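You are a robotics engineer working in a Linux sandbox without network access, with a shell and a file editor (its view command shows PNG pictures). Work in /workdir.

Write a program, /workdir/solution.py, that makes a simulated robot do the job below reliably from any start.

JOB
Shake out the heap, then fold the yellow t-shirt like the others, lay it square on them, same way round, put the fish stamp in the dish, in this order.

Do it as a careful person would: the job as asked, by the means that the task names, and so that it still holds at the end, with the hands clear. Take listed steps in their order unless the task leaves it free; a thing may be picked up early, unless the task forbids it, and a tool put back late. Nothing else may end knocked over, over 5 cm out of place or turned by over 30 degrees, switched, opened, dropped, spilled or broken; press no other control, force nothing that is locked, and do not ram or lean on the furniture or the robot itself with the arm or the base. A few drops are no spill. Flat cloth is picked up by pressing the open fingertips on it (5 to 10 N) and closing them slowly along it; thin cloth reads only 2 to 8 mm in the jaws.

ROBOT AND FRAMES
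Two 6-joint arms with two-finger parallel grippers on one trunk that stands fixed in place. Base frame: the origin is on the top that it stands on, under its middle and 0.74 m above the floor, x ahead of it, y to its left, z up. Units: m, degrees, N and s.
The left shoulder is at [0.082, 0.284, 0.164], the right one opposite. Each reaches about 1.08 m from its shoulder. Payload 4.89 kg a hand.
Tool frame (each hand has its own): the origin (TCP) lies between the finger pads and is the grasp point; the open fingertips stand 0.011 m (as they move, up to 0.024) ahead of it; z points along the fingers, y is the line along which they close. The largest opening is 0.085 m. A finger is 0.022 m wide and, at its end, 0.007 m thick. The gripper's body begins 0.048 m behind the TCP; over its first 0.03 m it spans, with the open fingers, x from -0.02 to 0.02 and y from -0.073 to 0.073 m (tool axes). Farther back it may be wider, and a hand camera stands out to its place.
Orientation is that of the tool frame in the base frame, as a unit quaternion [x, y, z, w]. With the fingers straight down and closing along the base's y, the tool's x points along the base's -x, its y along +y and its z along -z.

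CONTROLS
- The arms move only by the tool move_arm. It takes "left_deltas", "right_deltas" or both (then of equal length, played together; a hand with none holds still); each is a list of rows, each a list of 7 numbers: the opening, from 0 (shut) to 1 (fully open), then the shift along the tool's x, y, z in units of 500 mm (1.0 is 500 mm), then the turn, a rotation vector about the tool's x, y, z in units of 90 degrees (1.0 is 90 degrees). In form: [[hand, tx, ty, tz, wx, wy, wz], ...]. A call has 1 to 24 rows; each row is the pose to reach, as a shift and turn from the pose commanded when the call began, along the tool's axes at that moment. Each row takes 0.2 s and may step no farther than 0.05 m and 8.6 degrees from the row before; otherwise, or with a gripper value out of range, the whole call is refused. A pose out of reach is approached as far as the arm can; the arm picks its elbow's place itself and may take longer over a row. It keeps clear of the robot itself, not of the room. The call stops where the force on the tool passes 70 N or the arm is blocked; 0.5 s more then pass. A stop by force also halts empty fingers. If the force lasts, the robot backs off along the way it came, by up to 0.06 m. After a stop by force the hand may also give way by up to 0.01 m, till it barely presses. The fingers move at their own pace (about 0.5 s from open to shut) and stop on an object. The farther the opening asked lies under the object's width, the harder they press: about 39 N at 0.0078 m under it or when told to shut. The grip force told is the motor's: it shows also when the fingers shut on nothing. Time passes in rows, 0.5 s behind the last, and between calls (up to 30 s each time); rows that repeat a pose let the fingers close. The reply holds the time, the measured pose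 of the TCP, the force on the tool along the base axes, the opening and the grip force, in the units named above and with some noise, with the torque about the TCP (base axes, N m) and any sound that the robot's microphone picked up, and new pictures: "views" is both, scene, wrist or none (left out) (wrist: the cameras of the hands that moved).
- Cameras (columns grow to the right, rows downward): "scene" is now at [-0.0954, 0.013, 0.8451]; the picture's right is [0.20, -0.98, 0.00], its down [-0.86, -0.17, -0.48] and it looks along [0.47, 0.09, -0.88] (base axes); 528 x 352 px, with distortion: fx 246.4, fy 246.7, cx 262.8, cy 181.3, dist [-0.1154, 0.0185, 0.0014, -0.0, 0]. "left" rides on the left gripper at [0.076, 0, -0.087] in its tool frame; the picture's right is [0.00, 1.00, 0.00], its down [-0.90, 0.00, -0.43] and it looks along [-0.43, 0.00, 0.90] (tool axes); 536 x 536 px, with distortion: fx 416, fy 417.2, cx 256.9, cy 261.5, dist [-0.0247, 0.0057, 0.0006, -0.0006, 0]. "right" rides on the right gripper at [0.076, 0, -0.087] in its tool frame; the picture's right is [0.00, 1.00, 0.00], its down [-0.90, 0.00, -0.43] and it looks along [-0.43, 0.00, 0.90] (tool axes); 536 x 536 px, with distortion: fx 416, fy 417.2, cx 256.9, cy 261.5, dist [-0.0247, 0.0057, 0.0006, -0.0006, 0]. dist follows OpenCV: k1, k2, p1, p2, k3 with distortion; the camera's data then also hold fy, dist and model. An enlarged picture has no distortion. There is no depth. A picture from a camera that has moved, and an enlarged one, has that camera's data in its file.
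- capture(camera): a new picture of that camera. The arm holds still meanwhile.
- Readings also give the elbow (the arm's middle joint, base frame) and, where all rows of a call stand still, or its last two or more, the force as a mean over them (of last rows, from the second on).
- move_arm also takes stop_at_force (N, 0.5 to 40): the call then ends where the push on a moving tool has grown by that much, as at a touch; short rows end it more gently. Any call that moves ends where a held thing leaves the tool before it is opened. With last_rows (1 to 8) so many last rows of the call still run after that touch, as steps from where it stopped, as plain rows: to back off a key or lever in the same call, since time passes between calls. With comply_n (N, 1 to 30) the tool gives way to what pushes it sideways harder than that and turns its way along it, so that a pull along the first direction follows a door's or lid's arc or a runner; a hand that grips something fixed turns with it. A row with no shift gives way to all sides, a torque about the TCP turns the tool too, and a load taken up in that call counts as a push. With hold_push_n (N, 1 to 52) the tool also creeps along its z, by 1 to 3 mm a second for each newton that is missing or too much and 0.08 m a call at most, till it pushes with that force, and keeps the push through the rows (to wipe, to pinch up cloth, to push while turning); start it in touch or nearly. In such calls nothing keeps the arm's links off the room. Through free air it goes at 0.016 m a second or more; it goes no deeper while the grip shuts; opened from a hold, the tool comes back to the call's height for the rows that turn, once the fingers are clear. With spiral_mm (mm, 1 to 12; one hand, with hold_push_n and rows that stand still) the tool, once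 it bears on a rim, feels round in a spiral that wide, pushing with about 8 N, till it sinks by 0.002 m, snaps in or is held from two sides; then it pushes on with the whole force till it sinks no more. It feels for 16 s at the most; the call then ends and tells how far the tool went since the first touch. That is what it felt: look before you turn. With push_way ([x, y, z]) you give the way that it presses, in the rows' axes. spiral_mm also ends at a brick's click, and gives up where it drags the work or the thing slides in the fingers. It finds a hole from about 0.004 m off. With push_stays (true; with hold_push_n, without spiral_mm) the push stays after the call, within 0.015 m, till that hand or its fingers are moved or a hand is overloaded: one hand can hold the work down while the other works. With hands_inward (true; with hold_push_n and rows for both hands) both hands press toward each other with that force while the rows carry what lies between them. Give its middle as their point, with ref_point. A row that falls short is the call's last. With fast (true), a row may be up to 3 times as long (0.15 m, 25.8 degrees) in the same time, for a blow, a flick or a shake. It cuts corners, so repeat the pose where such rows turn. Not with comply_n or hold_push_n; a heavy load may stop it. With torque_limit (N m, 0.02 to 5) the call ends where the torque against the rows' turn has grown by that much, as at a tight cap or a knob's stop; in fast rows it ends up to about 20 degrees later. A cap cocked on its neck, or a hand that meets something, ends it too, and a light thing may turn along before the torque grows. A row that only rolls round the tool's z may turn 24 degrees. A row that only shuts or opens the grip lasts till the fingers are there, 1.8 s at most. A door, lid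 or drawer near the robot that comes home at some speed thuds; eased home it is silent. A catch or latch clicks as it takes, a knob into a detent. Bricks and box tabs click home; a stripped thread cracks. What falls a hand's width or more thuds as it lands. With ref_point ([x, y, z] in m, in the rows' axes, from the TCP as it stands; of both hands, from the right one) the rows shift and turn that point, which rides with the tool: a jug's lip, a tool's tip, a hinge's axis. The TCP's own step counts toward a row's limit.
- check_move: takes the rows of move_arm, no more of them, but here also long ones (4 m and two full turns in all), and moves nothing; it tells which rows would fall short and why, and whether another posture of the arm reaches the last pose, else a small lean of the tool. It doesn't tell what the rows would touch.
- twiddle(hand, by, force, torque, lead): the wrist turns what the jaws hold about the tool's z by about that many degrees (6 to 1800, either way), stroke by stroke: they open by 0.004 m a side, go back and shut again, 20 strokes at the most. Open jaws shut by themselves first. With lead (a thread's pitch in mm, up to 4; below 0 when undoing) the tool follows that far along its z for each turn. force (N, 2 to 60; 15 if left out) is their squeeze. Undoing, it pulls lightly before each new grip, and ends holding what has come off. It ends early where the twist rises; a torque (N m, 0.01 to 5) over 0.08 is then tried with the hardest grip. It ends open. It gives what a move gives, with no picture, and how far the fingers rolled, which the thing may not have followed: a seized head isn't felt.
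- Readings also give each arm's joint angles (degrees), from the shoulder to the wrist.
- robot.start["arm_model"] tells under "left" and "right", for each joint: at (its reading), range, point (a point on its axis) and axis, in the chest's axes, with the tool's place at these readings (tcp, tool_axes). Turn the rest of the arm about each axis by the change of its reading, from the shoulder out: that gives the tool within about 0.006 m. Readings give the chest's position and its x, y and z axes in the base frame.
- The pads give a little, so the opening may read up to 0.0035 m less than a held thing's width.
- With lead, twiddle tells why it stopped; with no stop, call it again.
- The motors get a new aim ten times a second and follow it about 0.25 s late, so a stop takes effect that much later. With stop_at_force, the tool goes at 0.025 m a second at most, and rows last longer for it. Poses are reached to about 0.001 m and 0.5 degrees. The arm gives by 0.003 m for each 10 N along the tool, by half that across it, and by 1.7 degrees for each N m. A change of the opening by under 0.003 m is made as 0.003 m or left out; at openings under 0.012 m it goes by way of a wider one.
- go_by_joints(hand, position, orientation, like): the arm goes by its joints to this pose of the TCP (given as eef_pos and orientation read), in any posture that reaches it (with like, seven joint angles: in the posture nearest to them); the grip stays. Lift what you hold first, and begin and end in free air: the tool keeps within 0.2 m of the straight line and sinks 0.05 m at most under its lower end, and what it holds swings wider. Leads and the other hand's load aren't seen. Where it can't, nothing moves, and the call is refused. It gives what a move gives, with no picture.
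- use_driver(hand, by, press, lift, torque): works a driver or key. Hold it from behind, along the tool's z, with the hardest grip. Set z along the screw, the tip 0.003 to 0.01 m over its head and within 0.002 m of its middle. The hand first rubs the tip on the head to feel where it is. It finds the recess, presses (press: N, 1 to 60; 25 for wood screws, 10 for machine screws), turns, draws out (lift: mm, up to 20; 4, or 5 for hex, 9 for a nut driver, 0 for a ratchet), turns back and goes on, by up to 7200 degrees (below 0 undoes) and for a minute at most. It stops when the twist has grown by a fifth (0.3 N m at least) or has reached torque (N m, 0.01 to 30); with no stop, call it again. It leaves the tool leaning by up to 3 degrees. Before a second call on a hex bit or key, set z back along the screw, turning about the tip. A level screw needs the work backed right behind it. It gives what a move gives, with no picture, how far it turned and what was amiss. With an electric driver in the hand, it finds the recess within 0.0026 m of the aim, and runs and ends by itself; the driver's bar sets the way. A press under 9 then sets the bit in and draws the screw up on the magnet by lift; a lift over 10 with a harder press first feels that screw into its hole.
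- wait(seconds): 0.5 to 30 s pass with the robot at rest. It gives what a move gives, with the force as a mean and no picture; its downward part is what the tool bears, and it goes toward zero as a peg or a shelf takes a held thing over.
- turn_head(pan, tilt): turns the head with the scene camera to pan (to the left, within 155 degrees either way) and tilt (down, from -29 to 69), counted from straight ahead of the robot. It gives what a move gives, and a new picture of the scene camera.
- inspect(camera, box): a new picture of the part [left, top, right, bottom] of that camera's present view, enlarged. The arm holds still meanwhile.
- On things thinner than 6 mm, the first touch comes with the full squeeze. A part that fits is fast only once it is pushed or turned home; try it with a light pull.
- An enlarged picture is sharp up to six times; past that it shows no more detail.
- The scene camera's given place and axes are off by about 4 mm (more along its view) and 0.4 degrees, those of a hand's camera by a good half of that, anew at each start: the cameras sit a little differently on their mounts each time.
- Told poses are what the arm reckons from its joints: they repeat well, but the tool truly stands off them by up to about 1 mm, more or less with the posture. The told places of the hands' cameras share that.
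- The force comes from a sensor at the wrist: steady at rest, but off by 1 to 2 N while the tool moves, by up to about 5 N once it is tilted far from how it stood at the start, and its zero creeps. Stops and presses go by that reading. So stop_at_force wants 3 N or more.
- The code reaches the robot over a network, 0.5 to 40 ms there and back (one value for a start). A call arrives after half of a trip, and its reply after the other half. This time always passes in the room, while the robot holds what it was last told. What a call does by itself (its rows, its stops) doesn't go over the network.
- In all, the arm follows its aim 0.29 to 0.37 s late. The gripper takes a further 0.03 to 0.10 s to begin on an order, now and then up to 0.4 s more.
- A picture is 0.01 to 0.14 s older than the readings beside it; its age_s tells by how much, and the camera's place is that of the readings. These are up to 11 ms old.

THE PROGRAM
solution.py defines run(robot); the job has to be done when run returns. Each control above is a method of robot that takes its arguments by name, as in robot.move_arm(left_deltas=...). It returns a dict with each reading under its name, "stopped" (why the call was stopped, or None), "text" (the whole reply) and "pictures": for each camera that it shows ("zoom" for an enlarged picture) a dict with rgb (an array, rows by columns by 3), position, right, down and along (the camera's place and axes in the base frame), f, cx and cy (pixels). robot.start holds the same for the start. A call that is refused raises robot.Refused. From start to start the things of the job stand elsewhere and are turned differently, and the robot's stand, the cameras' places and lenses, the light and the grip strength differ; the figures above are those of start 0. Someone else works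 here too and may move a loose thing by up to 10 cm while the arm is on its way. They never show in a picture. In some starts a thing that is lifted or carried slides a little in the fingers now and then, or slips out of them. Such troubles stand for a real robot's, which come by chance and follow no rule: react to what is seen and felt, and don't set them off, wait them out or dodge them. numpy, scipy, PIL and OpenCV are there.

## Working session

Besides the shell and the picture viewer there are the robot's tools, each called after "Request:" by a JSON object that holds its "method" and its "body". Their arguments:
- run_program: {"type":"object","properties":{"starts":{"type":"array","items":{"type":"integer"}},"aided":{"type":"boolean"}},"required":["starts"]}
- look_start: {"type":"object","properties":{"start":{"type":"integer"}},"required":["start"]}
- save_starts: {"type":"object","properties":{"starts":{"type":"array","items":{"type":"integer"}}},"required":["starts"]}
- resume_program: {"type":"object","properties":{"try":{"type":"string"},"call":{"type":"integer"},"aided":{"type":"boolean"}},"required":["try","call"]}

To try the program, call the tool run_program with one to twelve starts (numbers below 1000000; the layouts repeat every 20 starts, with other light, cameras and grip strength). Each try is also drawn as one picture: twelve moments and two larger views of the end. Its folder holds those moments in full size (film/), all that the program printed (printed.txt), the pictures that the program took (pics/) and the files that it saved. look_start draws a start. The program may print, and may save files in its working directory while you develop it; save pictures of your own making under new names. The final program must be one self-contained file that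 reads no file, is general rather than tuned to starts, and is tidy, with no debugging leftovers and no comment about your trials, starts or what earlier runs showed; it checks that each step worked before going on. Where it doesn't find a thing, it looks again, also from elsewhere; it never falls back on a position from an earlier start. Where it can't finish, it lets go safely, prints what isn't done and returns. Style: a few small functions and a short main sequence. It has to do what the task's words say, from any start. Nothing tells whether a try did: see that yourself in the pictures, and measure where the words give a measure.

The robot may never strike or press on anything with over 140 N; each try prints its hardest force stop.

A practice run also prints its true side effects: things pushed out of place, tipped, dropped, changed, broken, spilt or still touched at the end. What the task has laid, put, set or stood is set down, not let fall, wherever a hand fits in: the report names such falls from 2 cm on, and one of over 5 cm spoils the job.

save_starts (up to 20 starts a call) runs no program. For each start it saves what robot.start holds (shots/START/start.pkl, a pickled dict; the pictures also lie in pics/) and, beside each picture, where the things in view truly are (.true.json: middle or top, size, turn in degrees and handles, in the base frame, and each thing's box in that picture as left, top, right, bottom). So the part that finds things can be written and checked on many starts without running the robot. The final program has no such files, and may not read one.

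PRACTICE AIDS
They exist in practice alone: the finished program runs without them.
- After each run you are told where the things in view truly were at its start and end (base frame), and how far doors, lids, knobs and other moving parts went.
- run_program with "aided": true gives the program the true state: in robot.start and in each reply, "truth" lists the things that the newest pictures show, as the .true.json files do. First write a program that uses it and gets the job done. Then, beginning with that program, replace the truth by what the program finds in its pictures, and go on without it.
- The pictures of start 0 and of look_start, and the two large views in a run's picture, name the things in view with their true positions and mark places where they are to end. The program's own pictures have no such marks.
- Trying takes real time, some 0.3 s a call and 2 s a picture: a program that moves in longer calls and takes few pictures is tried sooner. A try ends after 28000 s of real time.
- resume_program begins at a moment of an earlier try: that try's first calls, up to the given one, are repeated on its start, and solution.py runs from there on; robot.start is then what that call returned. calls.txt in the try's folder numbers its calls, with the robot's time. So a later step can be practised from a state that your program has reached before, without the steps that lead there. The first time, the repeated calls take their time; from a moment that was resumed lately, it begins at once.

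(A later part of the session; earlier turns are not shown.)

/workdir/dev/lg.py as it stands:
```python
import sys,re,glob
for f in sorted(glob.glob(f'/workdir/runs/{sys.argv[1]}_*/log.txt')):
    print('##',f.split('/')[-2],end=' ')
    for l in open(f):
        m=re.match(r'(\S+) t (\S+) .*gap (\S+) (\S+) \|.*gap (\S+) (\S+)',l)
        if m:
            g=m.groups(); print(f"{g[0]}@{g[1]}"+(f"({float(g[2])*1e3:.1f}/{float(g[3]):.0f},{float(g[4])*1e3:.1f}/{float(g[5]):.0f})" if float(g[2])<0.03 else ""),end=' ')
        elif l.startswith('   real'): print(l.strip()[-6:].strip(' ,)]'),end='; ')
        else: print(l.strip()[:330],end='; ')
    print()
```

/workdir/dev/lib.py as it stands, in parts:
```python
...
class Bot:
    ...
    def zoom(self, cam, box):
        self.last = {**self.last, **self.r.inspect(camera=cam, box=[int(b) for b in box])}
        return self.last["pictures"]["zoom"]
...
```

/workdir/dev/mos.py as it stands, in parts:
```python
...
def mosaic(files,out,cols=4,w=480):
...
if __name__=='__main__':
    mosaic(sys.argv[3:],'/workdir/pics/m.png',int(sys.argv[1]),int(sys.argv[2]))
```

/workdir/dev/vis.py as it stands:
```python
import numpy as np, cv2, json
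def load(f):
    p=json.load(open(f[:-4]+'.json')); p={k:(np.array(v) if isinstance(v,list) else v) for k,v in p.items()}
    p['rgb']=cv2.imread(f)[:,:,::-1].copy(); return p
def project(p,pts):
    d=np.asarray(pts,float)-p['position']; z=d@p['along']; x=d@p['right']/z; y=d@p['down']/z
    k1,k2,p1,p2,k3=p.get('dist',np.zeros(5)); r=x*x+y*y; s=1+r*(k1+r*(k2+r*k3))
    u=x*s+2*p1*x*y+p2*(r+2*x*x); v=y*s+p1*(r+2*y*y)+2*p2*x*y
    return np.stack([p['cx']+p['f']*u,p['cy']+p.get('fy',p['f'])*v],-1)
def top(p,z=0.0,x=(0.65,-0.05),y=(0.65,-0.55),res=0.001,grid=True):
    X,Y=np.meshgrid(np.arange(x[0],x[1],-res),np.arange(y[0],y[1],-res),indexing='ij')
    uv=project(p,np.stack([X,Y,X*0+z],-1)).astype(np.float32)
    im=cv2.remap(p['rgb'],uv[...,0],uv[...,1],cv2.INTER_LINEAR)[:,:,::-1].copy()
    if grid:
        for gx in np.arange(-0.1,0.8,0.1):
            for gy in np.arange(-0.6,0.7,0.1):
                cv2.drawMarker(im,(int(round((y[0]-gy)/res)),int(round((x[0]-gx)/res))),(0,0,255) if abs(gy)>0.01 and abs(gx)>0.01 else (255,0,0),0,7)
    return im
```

Request:
{"method": "run_program", "body": {"starts": [0,1,2,3,4,6,7,9], "aided": true}}

```text
start 0: the program ran to its end; ended at 89 s after 30 calls; force stops 0; side effects: none; picture: runs/007_start0/film.png
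truly, at the start (base frame, m): yellow t-shirt middle [0.433, -0.096, 0.032], its own corners (two of the hem, then the upper outer ends) [[0.354, -0.1, 0.001], [0.426, -0.091, 0.001], [0.482, -0.194, 0.001], [0.378, -0.019, 0.001]], the middle of its top edge [0.517, -0.118, 0.005], 21% lying open; fish stamp middle [0.276, 0.21, 0.023], turned 90.0 degrees; dish top [0.416, 0.21, 0.013], turned 90.0 degrees; folded yellow t-shirt middle [0.371, 0.415, 0.04], turned 91.0 degrees; folded yellow t-shirt middle [0.361, 0.411, 0.019], turned 89.0 degrees; dish middle [0.416, 0.21, 0.017], turned 90.0 degrees; shirt board middle [0.366, 0.345, 0.005], turned 90.0 degrees
truly, at the end (base frame, m): yellow t-shirt middle [0.389, 0.419, 0.063], its own corners (two of the hem, then the upper outer ends) [[0.323, 0.324, 0.055], [0.335, 0.53, 0.013], [0.338, 0.453, 0.061], [0.352, 0.377, 0.069]], the middle of its top edge [0.272, 0.411, 0.052], 32% lying open; fish stamp middle [0.276, 0.21, 0.023], turned 90.0 degrees; dish top [0.416, 0.21, 0.013], turned 90.0 degrees; dish middle [0.416, 0.21, 0.017], turned 90.0 degrees; folded yellow t-shirt middle [0.371, 0.415, 0.04], turned 91.0 degrees; folded yellow t-shirt middle [0.361, 0.411, 0.019], turned 89.0 degrees; shirt board middle [0.366, 0.345, 0.005], turned 90.0 degrees

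start 1: the program ran to its end; ended at 86 s after 30 calls; force stops 0; side effects: none; picture: runs/007_start1/film.png
truly, at the start (base frame, m): yellow t-shirt middle [0.433, -0.096, 0.032], its own corners (two of the hem, then the upper outer ends) [[0.354, -0.1, 0.001], [0.426, -0.091, 0.001], [0.482, -0.194, 0.001], [0.378, -0.019, 0.001]], the middle of its top edge [0.517, -0.118, 0.005], 21% lying open; fish stamp middle [0.272, 0.213, 0.023], turned 94.0 degrees; dish top [0.412, 0.222, 0.013], turned 94.0 degrees; dish middle [0.412, 0.222, 0.017], turned 94.0 degrees; folded yellow t-shirt middle [0.353, 0.423, 0.04], turned 95.0 degrees; shirt board middle [0.353, 0.354, 0.005], turned 94.0 degrees; folded yellow t-shirt middle [0.341, 0.416, 0.019], turned 93.0 degrees
truly, at the end (base frame, m): yellow t-shirt middle [0.377, 0.408, 0.058], its own corners (two of the hem, then the upper outer ends) [[0.343, 0.269, 0.011], [0.236, 0.482, 0.048], [0.395, 0.517, 0.056], [0.328, 0.356, 0.069]], the middle of its top edge [0.262, 0.417, 0.058], 35% lying open; fish stamp middle [0.272, 0.213, 0.023], turned 94.0 degrees; dish top [0.412, 0.222, 0.013], turned 94.0 degrees; dish middle [0.412, 0.222, 0.017], turned 94.0 degrees; folded yellow t-shirt middle [0.353, 0.423, 0.04], turned 95.0 degrees; folded yellow t-shirt middle [0.341, 0.416, 0.019], turned 93.0 degrees; shirt board middle [0.353, 0.354, 0.005], turned 94.0 degrees

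start 2: the program ran to its end; ended at 90 s after 31 calls; force stops 0; side effects: none; picture: runs/007_start2/film.png
truly, at the start (base frame, m): yellow t-shirt middle [0.427, -0.114, 0.032], its own corners (two of the hem, then the upper outer ends) [[0.506, -0.11, 0.001], [0.434, -0.119, 0.001], [0.378, -0.016, 0.001], [0.482, -0.191, 0.001]], the middle of its top edge [0.343, -0.092, 0.005], 20% lying open; fish stamp middle [0.265, 0.221, 0.023], turned 96.0 degrees; dish top [0.404, 0.235, 0.013], turned 96.0 degrees; dish middle [0.404, 0.235, 0.017], turned 96.0 degrees; shirt board middle [0.341, 0.364, 0.005], turned 96.0 degrees
truly, at the end (base frame, m): yellow t-shirt middle [0.248, 0.415, 0.06], its own corners (two of the hem, then the upper outer ends) [[0.267, 0.323, 0.016], [0.216, 0.445, 0.011], [0.171, 0.47, 0.01], [0.265, 0.375, 0.059]], the middle of its top edge [0.24, 0.378, 0.054], 23% lying open; fish stamp middle [0.265, 0.221, 0.023], turned 96.0 degrees; dish top [0.404, 0.235, 0.013], turned 96.0 degrees; dish middle [0.404, 0.235, 0.017], turned 96.0 degrees; folded yellow t-shirt middle [0.339, 0.434, 0.04], turned 97.0 degrees; folded yellow t-shirt middle [0.327, 0.425, 0.019], turned 94.0 degrees; shirt board middle [0.341, 0.364, 0.005], turned 96.0 degrees

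start 3: the program ran to its end; ended at 91 s after 30 calls; force stops 0; side effects: none; picture: runs/007_start3/film.png
truly, at the start (base frame, m): yellow t-shirt middle [0.427, -0.114, 0.032], its own corners (two of the hem, then the upper outer ends) [[0.506, -0.11, 0.001], [0.434, -0.119, 0.001], [0.378, -0.016, 0.001], [0.482, -0.191, 0.001]], the middle of its top edge [0.343, -0.092, 0.005], 20% lying open; fish stamp middle [0.211, 0.265, 0.023], turned 72.0 degrees; dish top [0.344, 0.221, 0.013], turned 72.0 degrees; dish middle [0.344, 0.221, 0.017], turned 72.0 degrees; folded yellow t-shirt middle [0.365, 0.43, 0.04], turned 73.0 degrees; shirt board middle [0.339, 0.365, 0.005], turned 72.0 degrees; folded yellow t-shirt middle [0.356, 0.428, 0.019], turned 70.0 degrees
truly, at the end (base frame, m): yellow t-shirt middle [0.384, 0.42, 0.062], its own corners (two of the hem, then the upper outer ends) [[0.285, 0.331, 0.034], [0.368, 0.524, 0.065], [0.344, 0.465, 0.061], [0.35, 0.391, 0.063]], the middle of its top edge [0.272, 0.46, 0.052], 34% lying open; fish stamp middle [0.211, 0.265, 0.023], turned 72.0 degrees; dish top [0.344, 0.221, 0.013], turned 72.0 degrees; folded yellow t-shirt middle [0.366, 0.43, 0.04], turned 73.0 degrees; folded yellow t-shirt middle [0.356, 0.428, 0.019], turned 70.0 degrees; dish middle [0.344, 0.221, 0.017], turned 72.0 degrees; shirt board middle [0.339, 0.365, 0.005], turned 72.0 degrees

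start 4: the program ran to its end; ended at 91 s after 30 calls; force stops 0; side effects: none; picture: runs/007_start4/film.png
truly, at the start (base frame, m): yellow t-shirt middle [0.433, -0.096, 0.032], its own corners (two of the hem, then the upper outer ends) [[0.354, -0.1, 0.001], [0.426, -0.091, 0.001], [0.482, -0.194, 0.001], [0.378, -0.019, 0.001]], the middle of its top edge [0.517, -0.118, 0.005], 21% lying open; fish stamp middle [0.25, 0.221, 0.023], turned 88.0 degrees; dish top [0.39, 0.215, 0.013], turned 88.0 degrees; folded yellow t-shirt middle [0.353, 0.422, 0.04], turned 89.0 degrees; folded yellow t-shirt middle [0.343, 0.42, 0.019], turned 86.0 degrees; shirt board middle [0.345, 0.352, 0.005], turned 88.0 degrees; dish middle [0.39, 0.215, 0.017], turned 88.0 degrees
truly, at the end (base frame, m): yellow t-shirt middle [0.374, 0.416, 0.062], its own corners (two of the hem, then the upper outer ends) [[0.314, 0.307, 0.011], [0.331, 0.52, 0.056], [0.321, 0.464, 0.06], [0.326, 0.392, 0.059]], the middle of its top edge [0.253, 0.423, 0.052], 34% lying open; fish stamp middle [0.25, 0.221, 0.023], turned 88.0 degrees; dish top [0.39, 0.215, 0.013], turned 88.0 degrees; dish middle [0.39, 0.215, 0.017], turned 88.0 degrees; folded yellow t-shirt middle [0.344, 0.42, 0.019], turned 86.0 degrees; shirt board middle [0.345, 0.352, 0.005], turned 88.0 degrees

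start 6: the program ran to its end; ended at 91 s after 30 calls; force stops 0; side effects: none; picture: runs/007_start6/film.png
truly, at the start (base frame, m): yellow t-shirt middle [0.427, -0.114, 0.032], its own corners (two of the hem, then the upper outer ends) [[0.506, -0.11, 0.001], [0.434, -0.119, 0.001], [0.378, -0.016, 0.001], [0.482, -0.191, 0.001]], the middle of its top edge [0.343, -0.092, 0.005], 20% lying open; fish stamp middle [0.261, 0.236, 0.023], turned 83.0 degrees; dish top [0.4, 0.219, 0.013], turned 83.0 degrees; dish middle [0.4, 0.219, 0.017], turned 83.0 degrees; shirt board middle [0.367, 0.359, 0.005], turned 83.0 degrees; folded yellow t-shirt middle [0.381, 0.427, 0.04], turned 84.0 degrees
truly, at the end (base frame, m): yellow t-shirt middle [0.412, 0.421, 0.063], its own corners (two of the hem, then the upper outer ends) [[0.315, 0.36, 0.061], [0.367, 0.551, 0.013], [0.359, 0.425, 0.065], [0.37, 0.403, 0.061]], the middle of its top edge [0.298, 0.428, 0.052], 32% lying open; fish stamp middle [0.261, 0.236, 0.023], turned 83.0 degrees; dish top [0.4, 0.219, 0.013], turned 83.0 degrees; folded yellow t-shirt middle [0.386, 0.428, 0.04], turned 84.0 degrees; dish middle [0.4, 0.219, 0.017], turned 83.0 degrees; folded yellow t-shirt middle [0.371, 0.43, 0.019], turned 81.0 degrees; shirt board middle [0.367, 0.359, 0.005], turned 83.0 degrees

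start 7: the program ran to its end; ended at 85 s after 30 calls; force stops 0; side effects: none; picture: runs/007_start7/film.png
truly, at the start (base frame, m): yellow t-shirt middle [0.427, -0.114, 0.032], its own corners (two of the hem, then the upper outer ends) [[0.506, -0.11, 0.001], [0.434, -0.119, 0.001], [0.378, -0.016, 0.001], [0.482, -0.191, 0.001]], the middle of its top edge [0.343, -0.092, 0.005], 20% lying open; fish stamp middle [0.266, 0.211, 0.023], turned 95.0 degrees; dish top [0.405, 0.223, 0.013], turned 95.0 degrees; dish middle [0.405, 0.223, 0.017], turned 95.0 degrees; shirt board middle [0.344, 0.354, 0.005], turned 95.0 degrees
truly, at the end (base frame, m): yellow t-shirt middle [0.265, 0.371, 0.064], its own corners (two of the hem, then the upper outer ends) [[0.282, 0.295, 0.014], [0.276, 0.353, 0.052], [0.164, 0.463, 0.006], [0.287, 0.32, 0.06]], the middle of its top edge [0.247, 0.374, 0.052], 20% lying open; fish stamp middle [0.266, 0.211, 0.023], turned 95.0 degrees; dish top [0.405, 0.223, 0.013], turned 95.0 degrees; dish middle [0.405, 0.223, 0.017], turned 95.0 degrees; folded yellow t-shirt middle [0.343, 0.424, 0.04], turned 96.0 degrees; folded yellow t-shirt middle [0.331, 0.415, 0.019], turned 94.0 degrees; shirt board middle [0.344, 0.354, 0.005], turned 95.0 degrees

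start 9: the program ran to its end; ended at 91 s after 30 calls; force stops 0; side effects: none; picture: runs/007_start9/film.png
truly, at the start (base frame, m): yellow t-shirt middle [0.427, -0.114, 0.032], its own corners (two of the hem, then the upper outer ends) [[0.506, -0.11, 0.001], [0.434, -0.119, 0.001], [0.378, -0.016, 0.001], [0.482, -0.191, 0.001]], the middle of its top edge [0.343, -0.092, 0.005], 20% lying open; fish stamp middle [0.265, 0.252, 0.023], turned 82.0 degrees; dish top [0.404, 0.232, 0.013], turned 82.0 degrees; dish middle [0.404, 0.232, 0.017], turned 82.0 degrees; shirt board middle [0.373, 0.373, 0.005], turned 82.0 degrees; folded yellow t-shirt middle [0.388, 0.441, 0.04], turned 83.0 degrees; folded yellow t-shirt middle [0.378, 0.445, 0.019], turned 81.0 degrees
truly, at the end (base frame, m): yellow t-shirt middle [0.416, 0.437, 0.063], its own corners (two of the hem, then the upper outer ends) [[0.333, 0.369, 0.057], [0.361, 0.507, 0.066], [0.364, 0.481, 0.065], [0.377, 0.407, 0.072]], the middle of its top edge [0.303, 0.455, 0.052], 32% lying open; fish stamp middle [0.265, 0.252, 0.023], turned 82.0 degrees; dish top [0.404, 0.232, 0.013], turned 82.0 degrees; folded yellow t-shirt middle [0.388, 0.441, 0.04], turned 83.0 degrees; folded yellow t-shirt middle [0.378, 0.445, 0.019], turned 81.0 degrees; dish middle [0.404, 0.232, 0.017], turned 82.0 degrees; shirt board middle [0.373, 0.373, 0.005], turned 82.0 degrees
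```

```bash
cd /workdir; python3 dev/lg.py 007; cd dev; cat > show.py <<'EOF'
from vis import *; from mos import mosaic; import glob,sys
ims=[]; n=int(sys.argv[2])
for d in sorted(glob.glob(f'/workdir/runs/{sys.argv[1]}_*'),key=lambda d:int(d.split('start')[1])):
    fs=sorted(glob.glob(d+'/pics/*zoom.png'))
    r=[top(load(f),x=(0.66,0.10),y=(0.2,-0.36),res=0.0014) for f in fs[-n:-1]]+[top(load(fs[-1]),z=0.055,x=(0.55,0.19),y=(0.6,0.24),res=0.0009)]
    cv2.putText(r[0],d.split('start')[1],(5,60),0,1,(255,0,0),2); ims+=r
mosaic(ims,'/workdir/pics/m.png',int(sys.argv[3]),int(sys.argv[4]))
EOF
python3 show.py 007 4 8 250
```

```text
## 007_start0 0; grip@8.7(4.9/22,4.9/18) 0.19; laid@15.9(3.6/39,4.0/39) 0.59; A@19.2 0.64; hem@22.6(2.9/39,3.2/39) 0.63; up@25.5(2.9/39,3.2/39) 0.14; laid2@33.9(2.9/39,2.9/39) 0.88; B@38.9 0.92; side@47.2(2.0/39,3.6/6) 0.89; T@54.7 0.72; side@59.8(3.6/38,1.6/39) 0.68; T@67.7 0.55; cross@73.1(7.2/13,3.6/14) 0.51; over@81.4(4.9/39,3.2/13) 0.13; down@85.0(4.3/39,3.2/12) 0.32; end@88.7(25.2/0,25.2/0) 0.32; 
## 007_start1 1; grip@8.4(6.9/8,5.3/12) 0.18; laid@15.5(4.8/21,3.9/20) 0.59; A@19.4 0.65; hem@22.6(3.7/21,3.7/21) 0.62; up@25.7(3.7/21,3.2/20) 0.13; laid2@34.1(3.2/20,2.8/21) 0.9; B@38.3 0.91; side@46.5(7.1/17,3.9/4) 0.86; T@54.9 0.75; side@59.5(4.8/21,0.0/15) 0.73; T@66.3 0.62; cross@71.6(2.8/21,8.5/6) 0.59; over@79.2(2.8/20,3.9/22) 0.17; down@82.8(2.8/21,3.7/21) 0.34; end@86.2(25.5/0,25.5/0) 0.35; 
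## 007_start2 2; grip@8.1(4.5/27,6.1/18) 0.19; laid@15.2(4.0/27,5.1/16) 0.65; A@19.1 0.68; hem@22.4(3.2/26,2.4/27) 0.68; up@25.4(3.2/27,2.4/27) 0.14; laid2@32.4(2.9/27,2.4/27) 0.92; B@37.3 0.94; side@45.5(5.6/3,3.2/27) 0.9; T@53.5 0.74; side@62.2(5.1/3,1.9/27) 0.72; T@70.4 0.59; cross@75.1(6.1/15,6.4/15) 0.54; SHORT 0.014 {'right': ([0.209, 0.34, 0.3], [0.221, 0.3408, 0.3074]), 'left': ([0.19, 0.494, 0.3], [0.19, 0.4939, 0.3])} ['right hand out of reach, approached as far as the arm can: row 1 (row 1: the arm would meet the other arm; short by 0.012 m and 1.0 degrees)', 'the left upper arm leant on something, up to 8 N']; over@83.5(4.0/26,4.8/26) 0.15; SHORT 0.325 {'right': ([0.457, 0.37, 0.085], [0.221, 0.3402, 0.3066]), 'left': ([0.438, 0.525, 0.085], [0.2073, 0.496, 0.2828])} ['right hand out of reach, approached as far as the arm can: row 1 (row 1: the arm would meet the other arm; short by 0.022 m and 3.0 degrees)', 'the left upper arm leant on something, up to 8 N']; down@84.4(4.0/26,4.8/27) 0.14; end@90.0(25.3/0,25.6/0) 0.23; 
## 007_start3 3; grip@9.2(4.1/36,4.8/36) 0.19; laid@16.3(3.7/36,4.4/36) 0.64; A@20.1 0.69; hem@23.4(3.3/35,3.3/36) 0.68; up@26.4(3.3/36,3.3/36) 0.14; laid2@34.8(3.0/36,3.3/36) 0.9; B@39.6 0.92; side@47.5(3.0/14,3.3/35) 0.88; T@55.0 0.73; side@63.0(3.3/35,1.9/35) 0.7; T@71.8 0.56; cross@76.9(4.1/36,6.3/13) 0.52; over@84.3(3.3/36,4.1/36) 0.14; down@87.9(3.3/36,4.1/36) 0.33; end@91.1(25.2/0,25.9/0) 0.34; 
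## 007_start4 4; grip@8.6(4.5/40,3.8/39) 0.19; laid@15.7(3.5/39,3.5/39) 0.6; A@19.0 0.64; hem@22.2(3.2/39,3.2/39) 0.63; up@25.1(3.2/39,3.2/39) 0.15; laid2@33.5(2.9/38,2.9/38) 0.86; B@38.0 0.91; side@46.1(1.9/39,3.5/11) 0.88; T@53.6 0.72; side@62.2(5.8/5,1.6/39) 0.7; T@70.1 0.57; cross@75.4(7.0/12,6.4/10) 0.53; over@82.9(4.5/38,3.8/39) 0.14; down@86.4(3.8/39,3.5/38) 0.33; end@90.8(25.9/0,25.6/0) 0.34; 
## 007_start6 6; grip@8.8(4.8/15,5.6/19) 0.18; laid@15.9(3.6/41,4.3/41) 0.64; A@19.2 0.68; hem@22.5(2.8/41,2.4/41) 0.68; up@26.4(2.8/40,2.4/41) 0.13; laid2@35.7(2.8/41,2.4/41) 0.92; B@39.9 0.93; side@48.0(5.2/5,3.6/13) 0.89; T@56.7 0.74; side@61.4(2.8/41,1.5/40) 0.71; T@69.8 0.55; cross@74.8(6.9/28,6.9/23) 0.5; over@83.0(6.0/24,5.2/41) 0.1; down@87.2(5.6/41,5.2/41) 0.3; end@91.0(25.6/0,25.2/0) 0.32; 
## 007_start7 7; grip@8.6(5.1/11,6.1/12) 0.19; laid@15.6(4.0/23,4.8/23) 0.64; A@19.4 0.68; hem@22.6(3.2/23,4.5/23) 0.68; up@25.5(3.2/23,4.5/24) 0.14; laid2@33.9(2.9/23,3.5/23) 0.9; B@38.1 0.91; side@46.2(3.5/22,6.1/3) 0.88; T@54.0 0.72; side@58.6(4.5/19,0.0/18) 0.7; T@66.6 0.54; cross@71.8(5.1/23,7.7/16) 0.49; over@79.3(4.5/23,6.4/14) 0.16; SHORT 0.321 {'right': ([0.46, 0.358, 0.085], [0.2254, 0.3329, 0.3022]), 'left': ([0.444, 0.513, 0.085], [0.2131, 0.4894, 0.2829])} ['right hand out of reach, approached as far as the arm can: row 1 (row 1: the arm would meet the other arm; short by 0.017 m and 2.0 degrees)', 'the left upper arm leant on something, up to 7 N']; down@80.1(4.5/23,6.4/14) 0.16; end@84.6(25.6/0,25.3/0) 0.2; 
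## 007_start9 9; grip@9.5(4.3/34,4.3/34) 0.19; laid@16.7(4.1/34,4.1/35) 0.65; A@20.6 0.68; hem@23.9(2.9/35,3.1/35) 0.67; up@26.8(2.9/35,3.1/35) 0.14; laid2@35.1(2.4/35,3.1/35) 0.91; B@39.4 0.92; side@47.5(4.3/7,4.3/4) 0.89; T@54.8 0.73; side@63.7(4.3/11,1.9/35) 0.69; T@70.7 0.55; cross@76.1(6.5/27,7.7/14) 0.48; over@83.6(5.5/25,6.7/11) 0.12; down@87.1(5.5/25,6.7/12) 0.31; end@91.1(25.7/0,25.9/0) 0.32; 
```

View /workdir/pics/m.png

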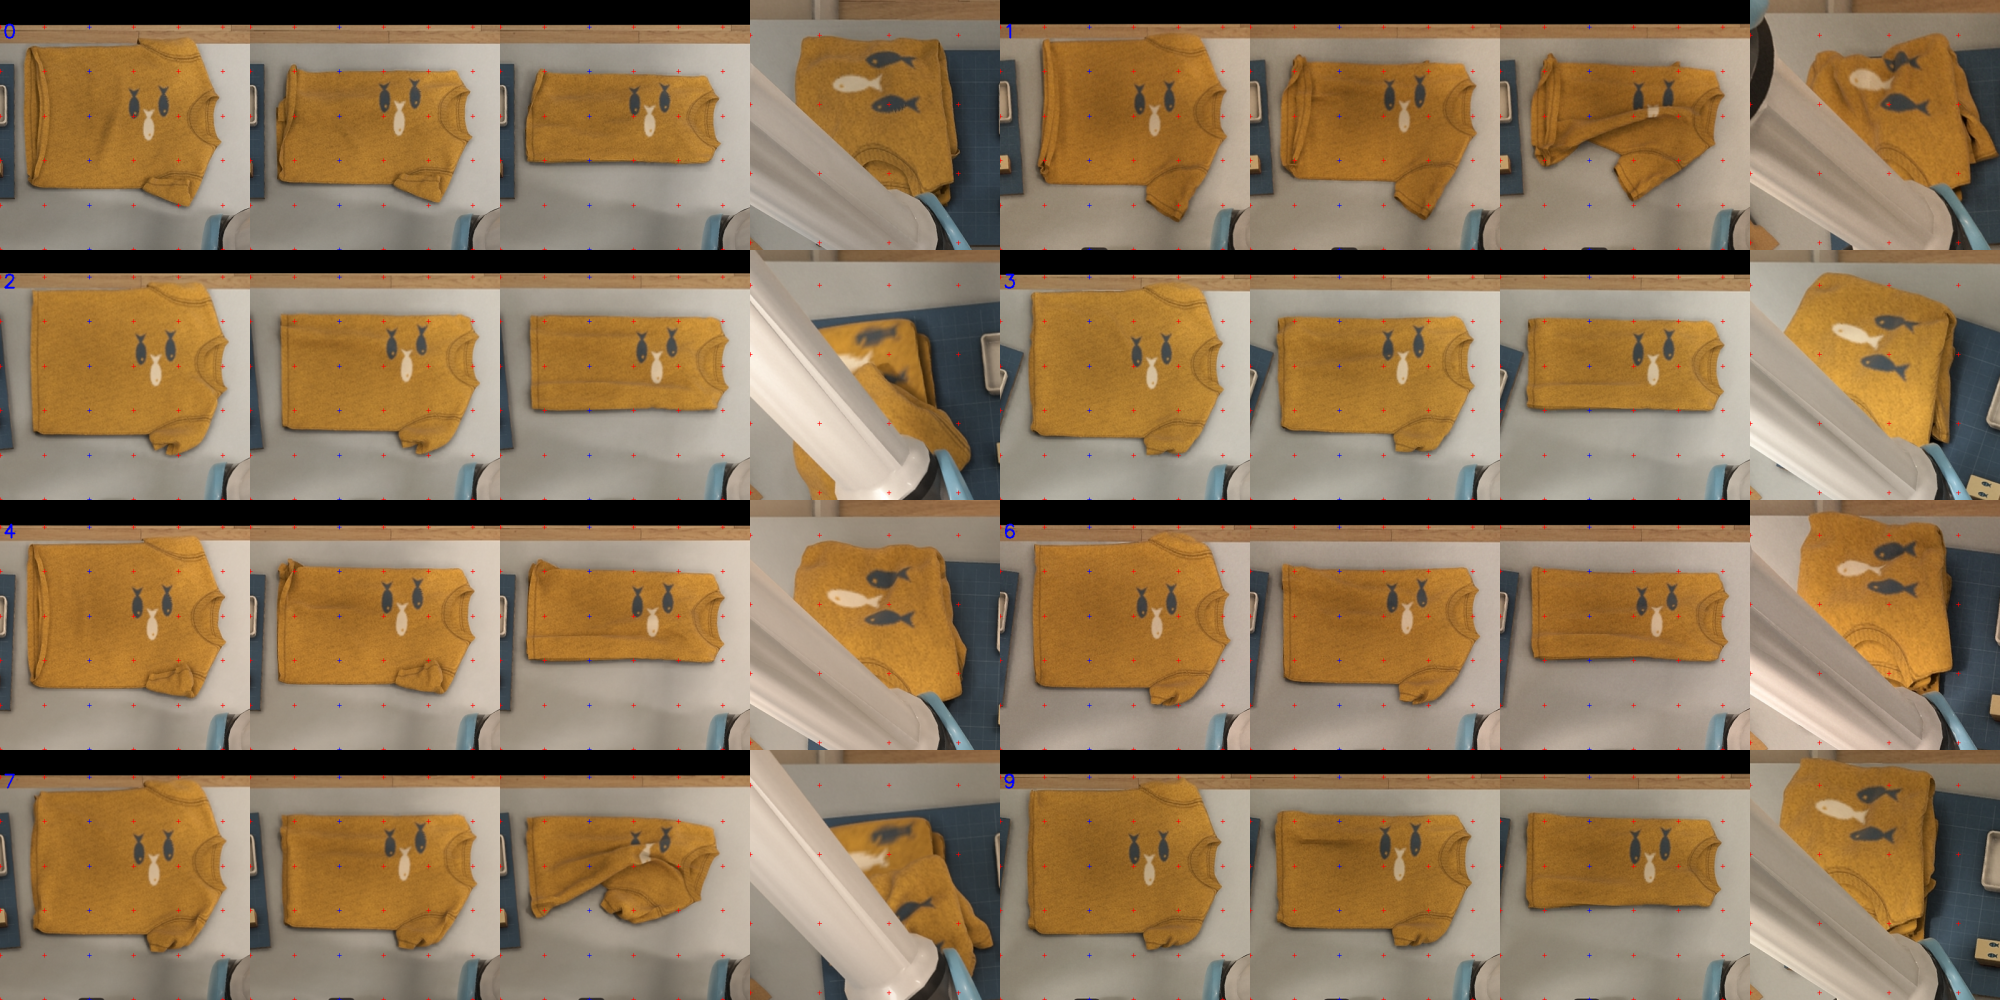

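```bash
cd /workdir; for s in 0 3 4 6 9; do grep -A1 "^T \|^over\|^cross" runs/007_start$s/log.txt | grep real | tail -3| cut -c 10-150; done; cd dev; python3 -c "
from vis import *; from mos import mosaic; import glob
ims=[]
for s in [0,3,4,6,9]:
    fs=sorted(glob.glob(f'../runs/007_start{s}/pics/*scene.png'))
    for f,c in zip(fs[-5:-1],[[0.4,-0.1,0.1],[0.4,-0.1,0.1],[0.4,-0.06,0.2],[0.25,0.42,0.18]]):
        p=load(f); u,v=project(p,c).astype(int); ims.append(cv2.resize(cv2.getRectSubPix(p['rgb'],(150,110),(int(u),int(v)))[:,:,::-1],None,fx=3,fy=3,interpolation=cv2.INTER_CUBIC))
mosaic(ims[:12],'../pics/m.png',4,400)"
```

```text
47 ([[0.457, 0.106, 0.002], [0.34, 0.127, 0.002], [0.334, -0.195, 0.002], [0.419, -0.178, 0.002]], [0.389, -0.287, 0.002], 0.55)
82 ([[0.46, 0.094, 0.002], [0.327, 0.109, 0.002], [0.335, -0.182, 0.002], [0.421, -0.164, 0.002]], [0.393, -0.272, 0.002], 0.51)
06 ([[0.261, 0.329, 0.121], [0.213, 0.483, 0.103], [0.236, 0.46, 0.133], [0.256, 0.383, 0.156]], [0.214, 0.418, 0.078], 0.13)
98 ([[0.444, 0.125, 0.007], [0.342, 0.125, 0.01], [0.357, -0.178, 0.006], [0.447, -0.178, 0.008]], [0.394, -0.286, 0.002], 0.56)
34 ([[0.447, 0.106, 0.007], [0.337, 0.108, 0.009], [0.356, -0.162, 0.005], [0.447, -0.164, 0.008]], [0.395, -0.27, 0.002], 0.52)
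41 ([[0.208, 0.38, 0.104], [0.231, 0.555, 0.097], [0.236, 0.499, 0.134], [0.223, 0.428, 0.16]], [0.188, 0.484, 0.077], 0.14)
77 ([[0.503, 0.121, 0.002], [0.349, 0.131, 0.001], [0.339, -0.19, 0.004], [0.434, -0.175, 0.004]], [0.387, -0.286, 0.002], 0.57)
15 ([[0.504, 0.101, 0.002], [0.349, 0.114, 0.001], [0.337, -0.175, 0.005], [0.435, -0.163, 0.004]], [0.387, -0.27, 0.002], 0.53)
33 ([[0.281, 0.332, 0.134], [0.22, 0.481, 0.102], [0.213, 0.467, 0.134], [0.241, 0.402, 0.157]], [0.214, 0.422, 0.09], 0.14)
05 ([[0.456, 0.128, 0.002], [0.333, 0.117, 0.002], [0.42, -0.208, 0.013], [0.385, -0.189, 0.001]], [0.394, -0.298, 0.002], 0.55)
34 ([[0.456, 0.102, 0.002], [0.332, 0.093, 0.002], [0.423, -0.184, 0.012], [0.387, -0.169, 0.001]], [0.399, -0.275, 0.002], 0.5)
78 ([[0.229, 0.384, 0.099], [0.225, 0.538, 0.109], [0.208, 0.446, 0.15], [0.217, 0.431, 0.149]], [0.196, 0.442, 0.09], 0.1)
31 ([[0.483, 0.129, 0.002], [0.329, 0.134, 0.002], [0.317, -0.189, 0.007], [0.466, -0.195, 0.005]], [0.395, -0.288, 0.002], 0.55)
68 ([[0.483, 0.101, 0.002], [0.327, 0.108, 0.002], [0.316, -0.164, 0.005], [0.466, -0.17, 0.005]], [0.395, -0.262, 0.002], 0.48)
92 ([[0.225, 0.39, 0.109], [0.226, 0.513, 0.108], [0.245, 0.488, 0.145], [0.242, 0.428, 0.151]], [0.2, 0.47, 0.089], 0.12)
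```

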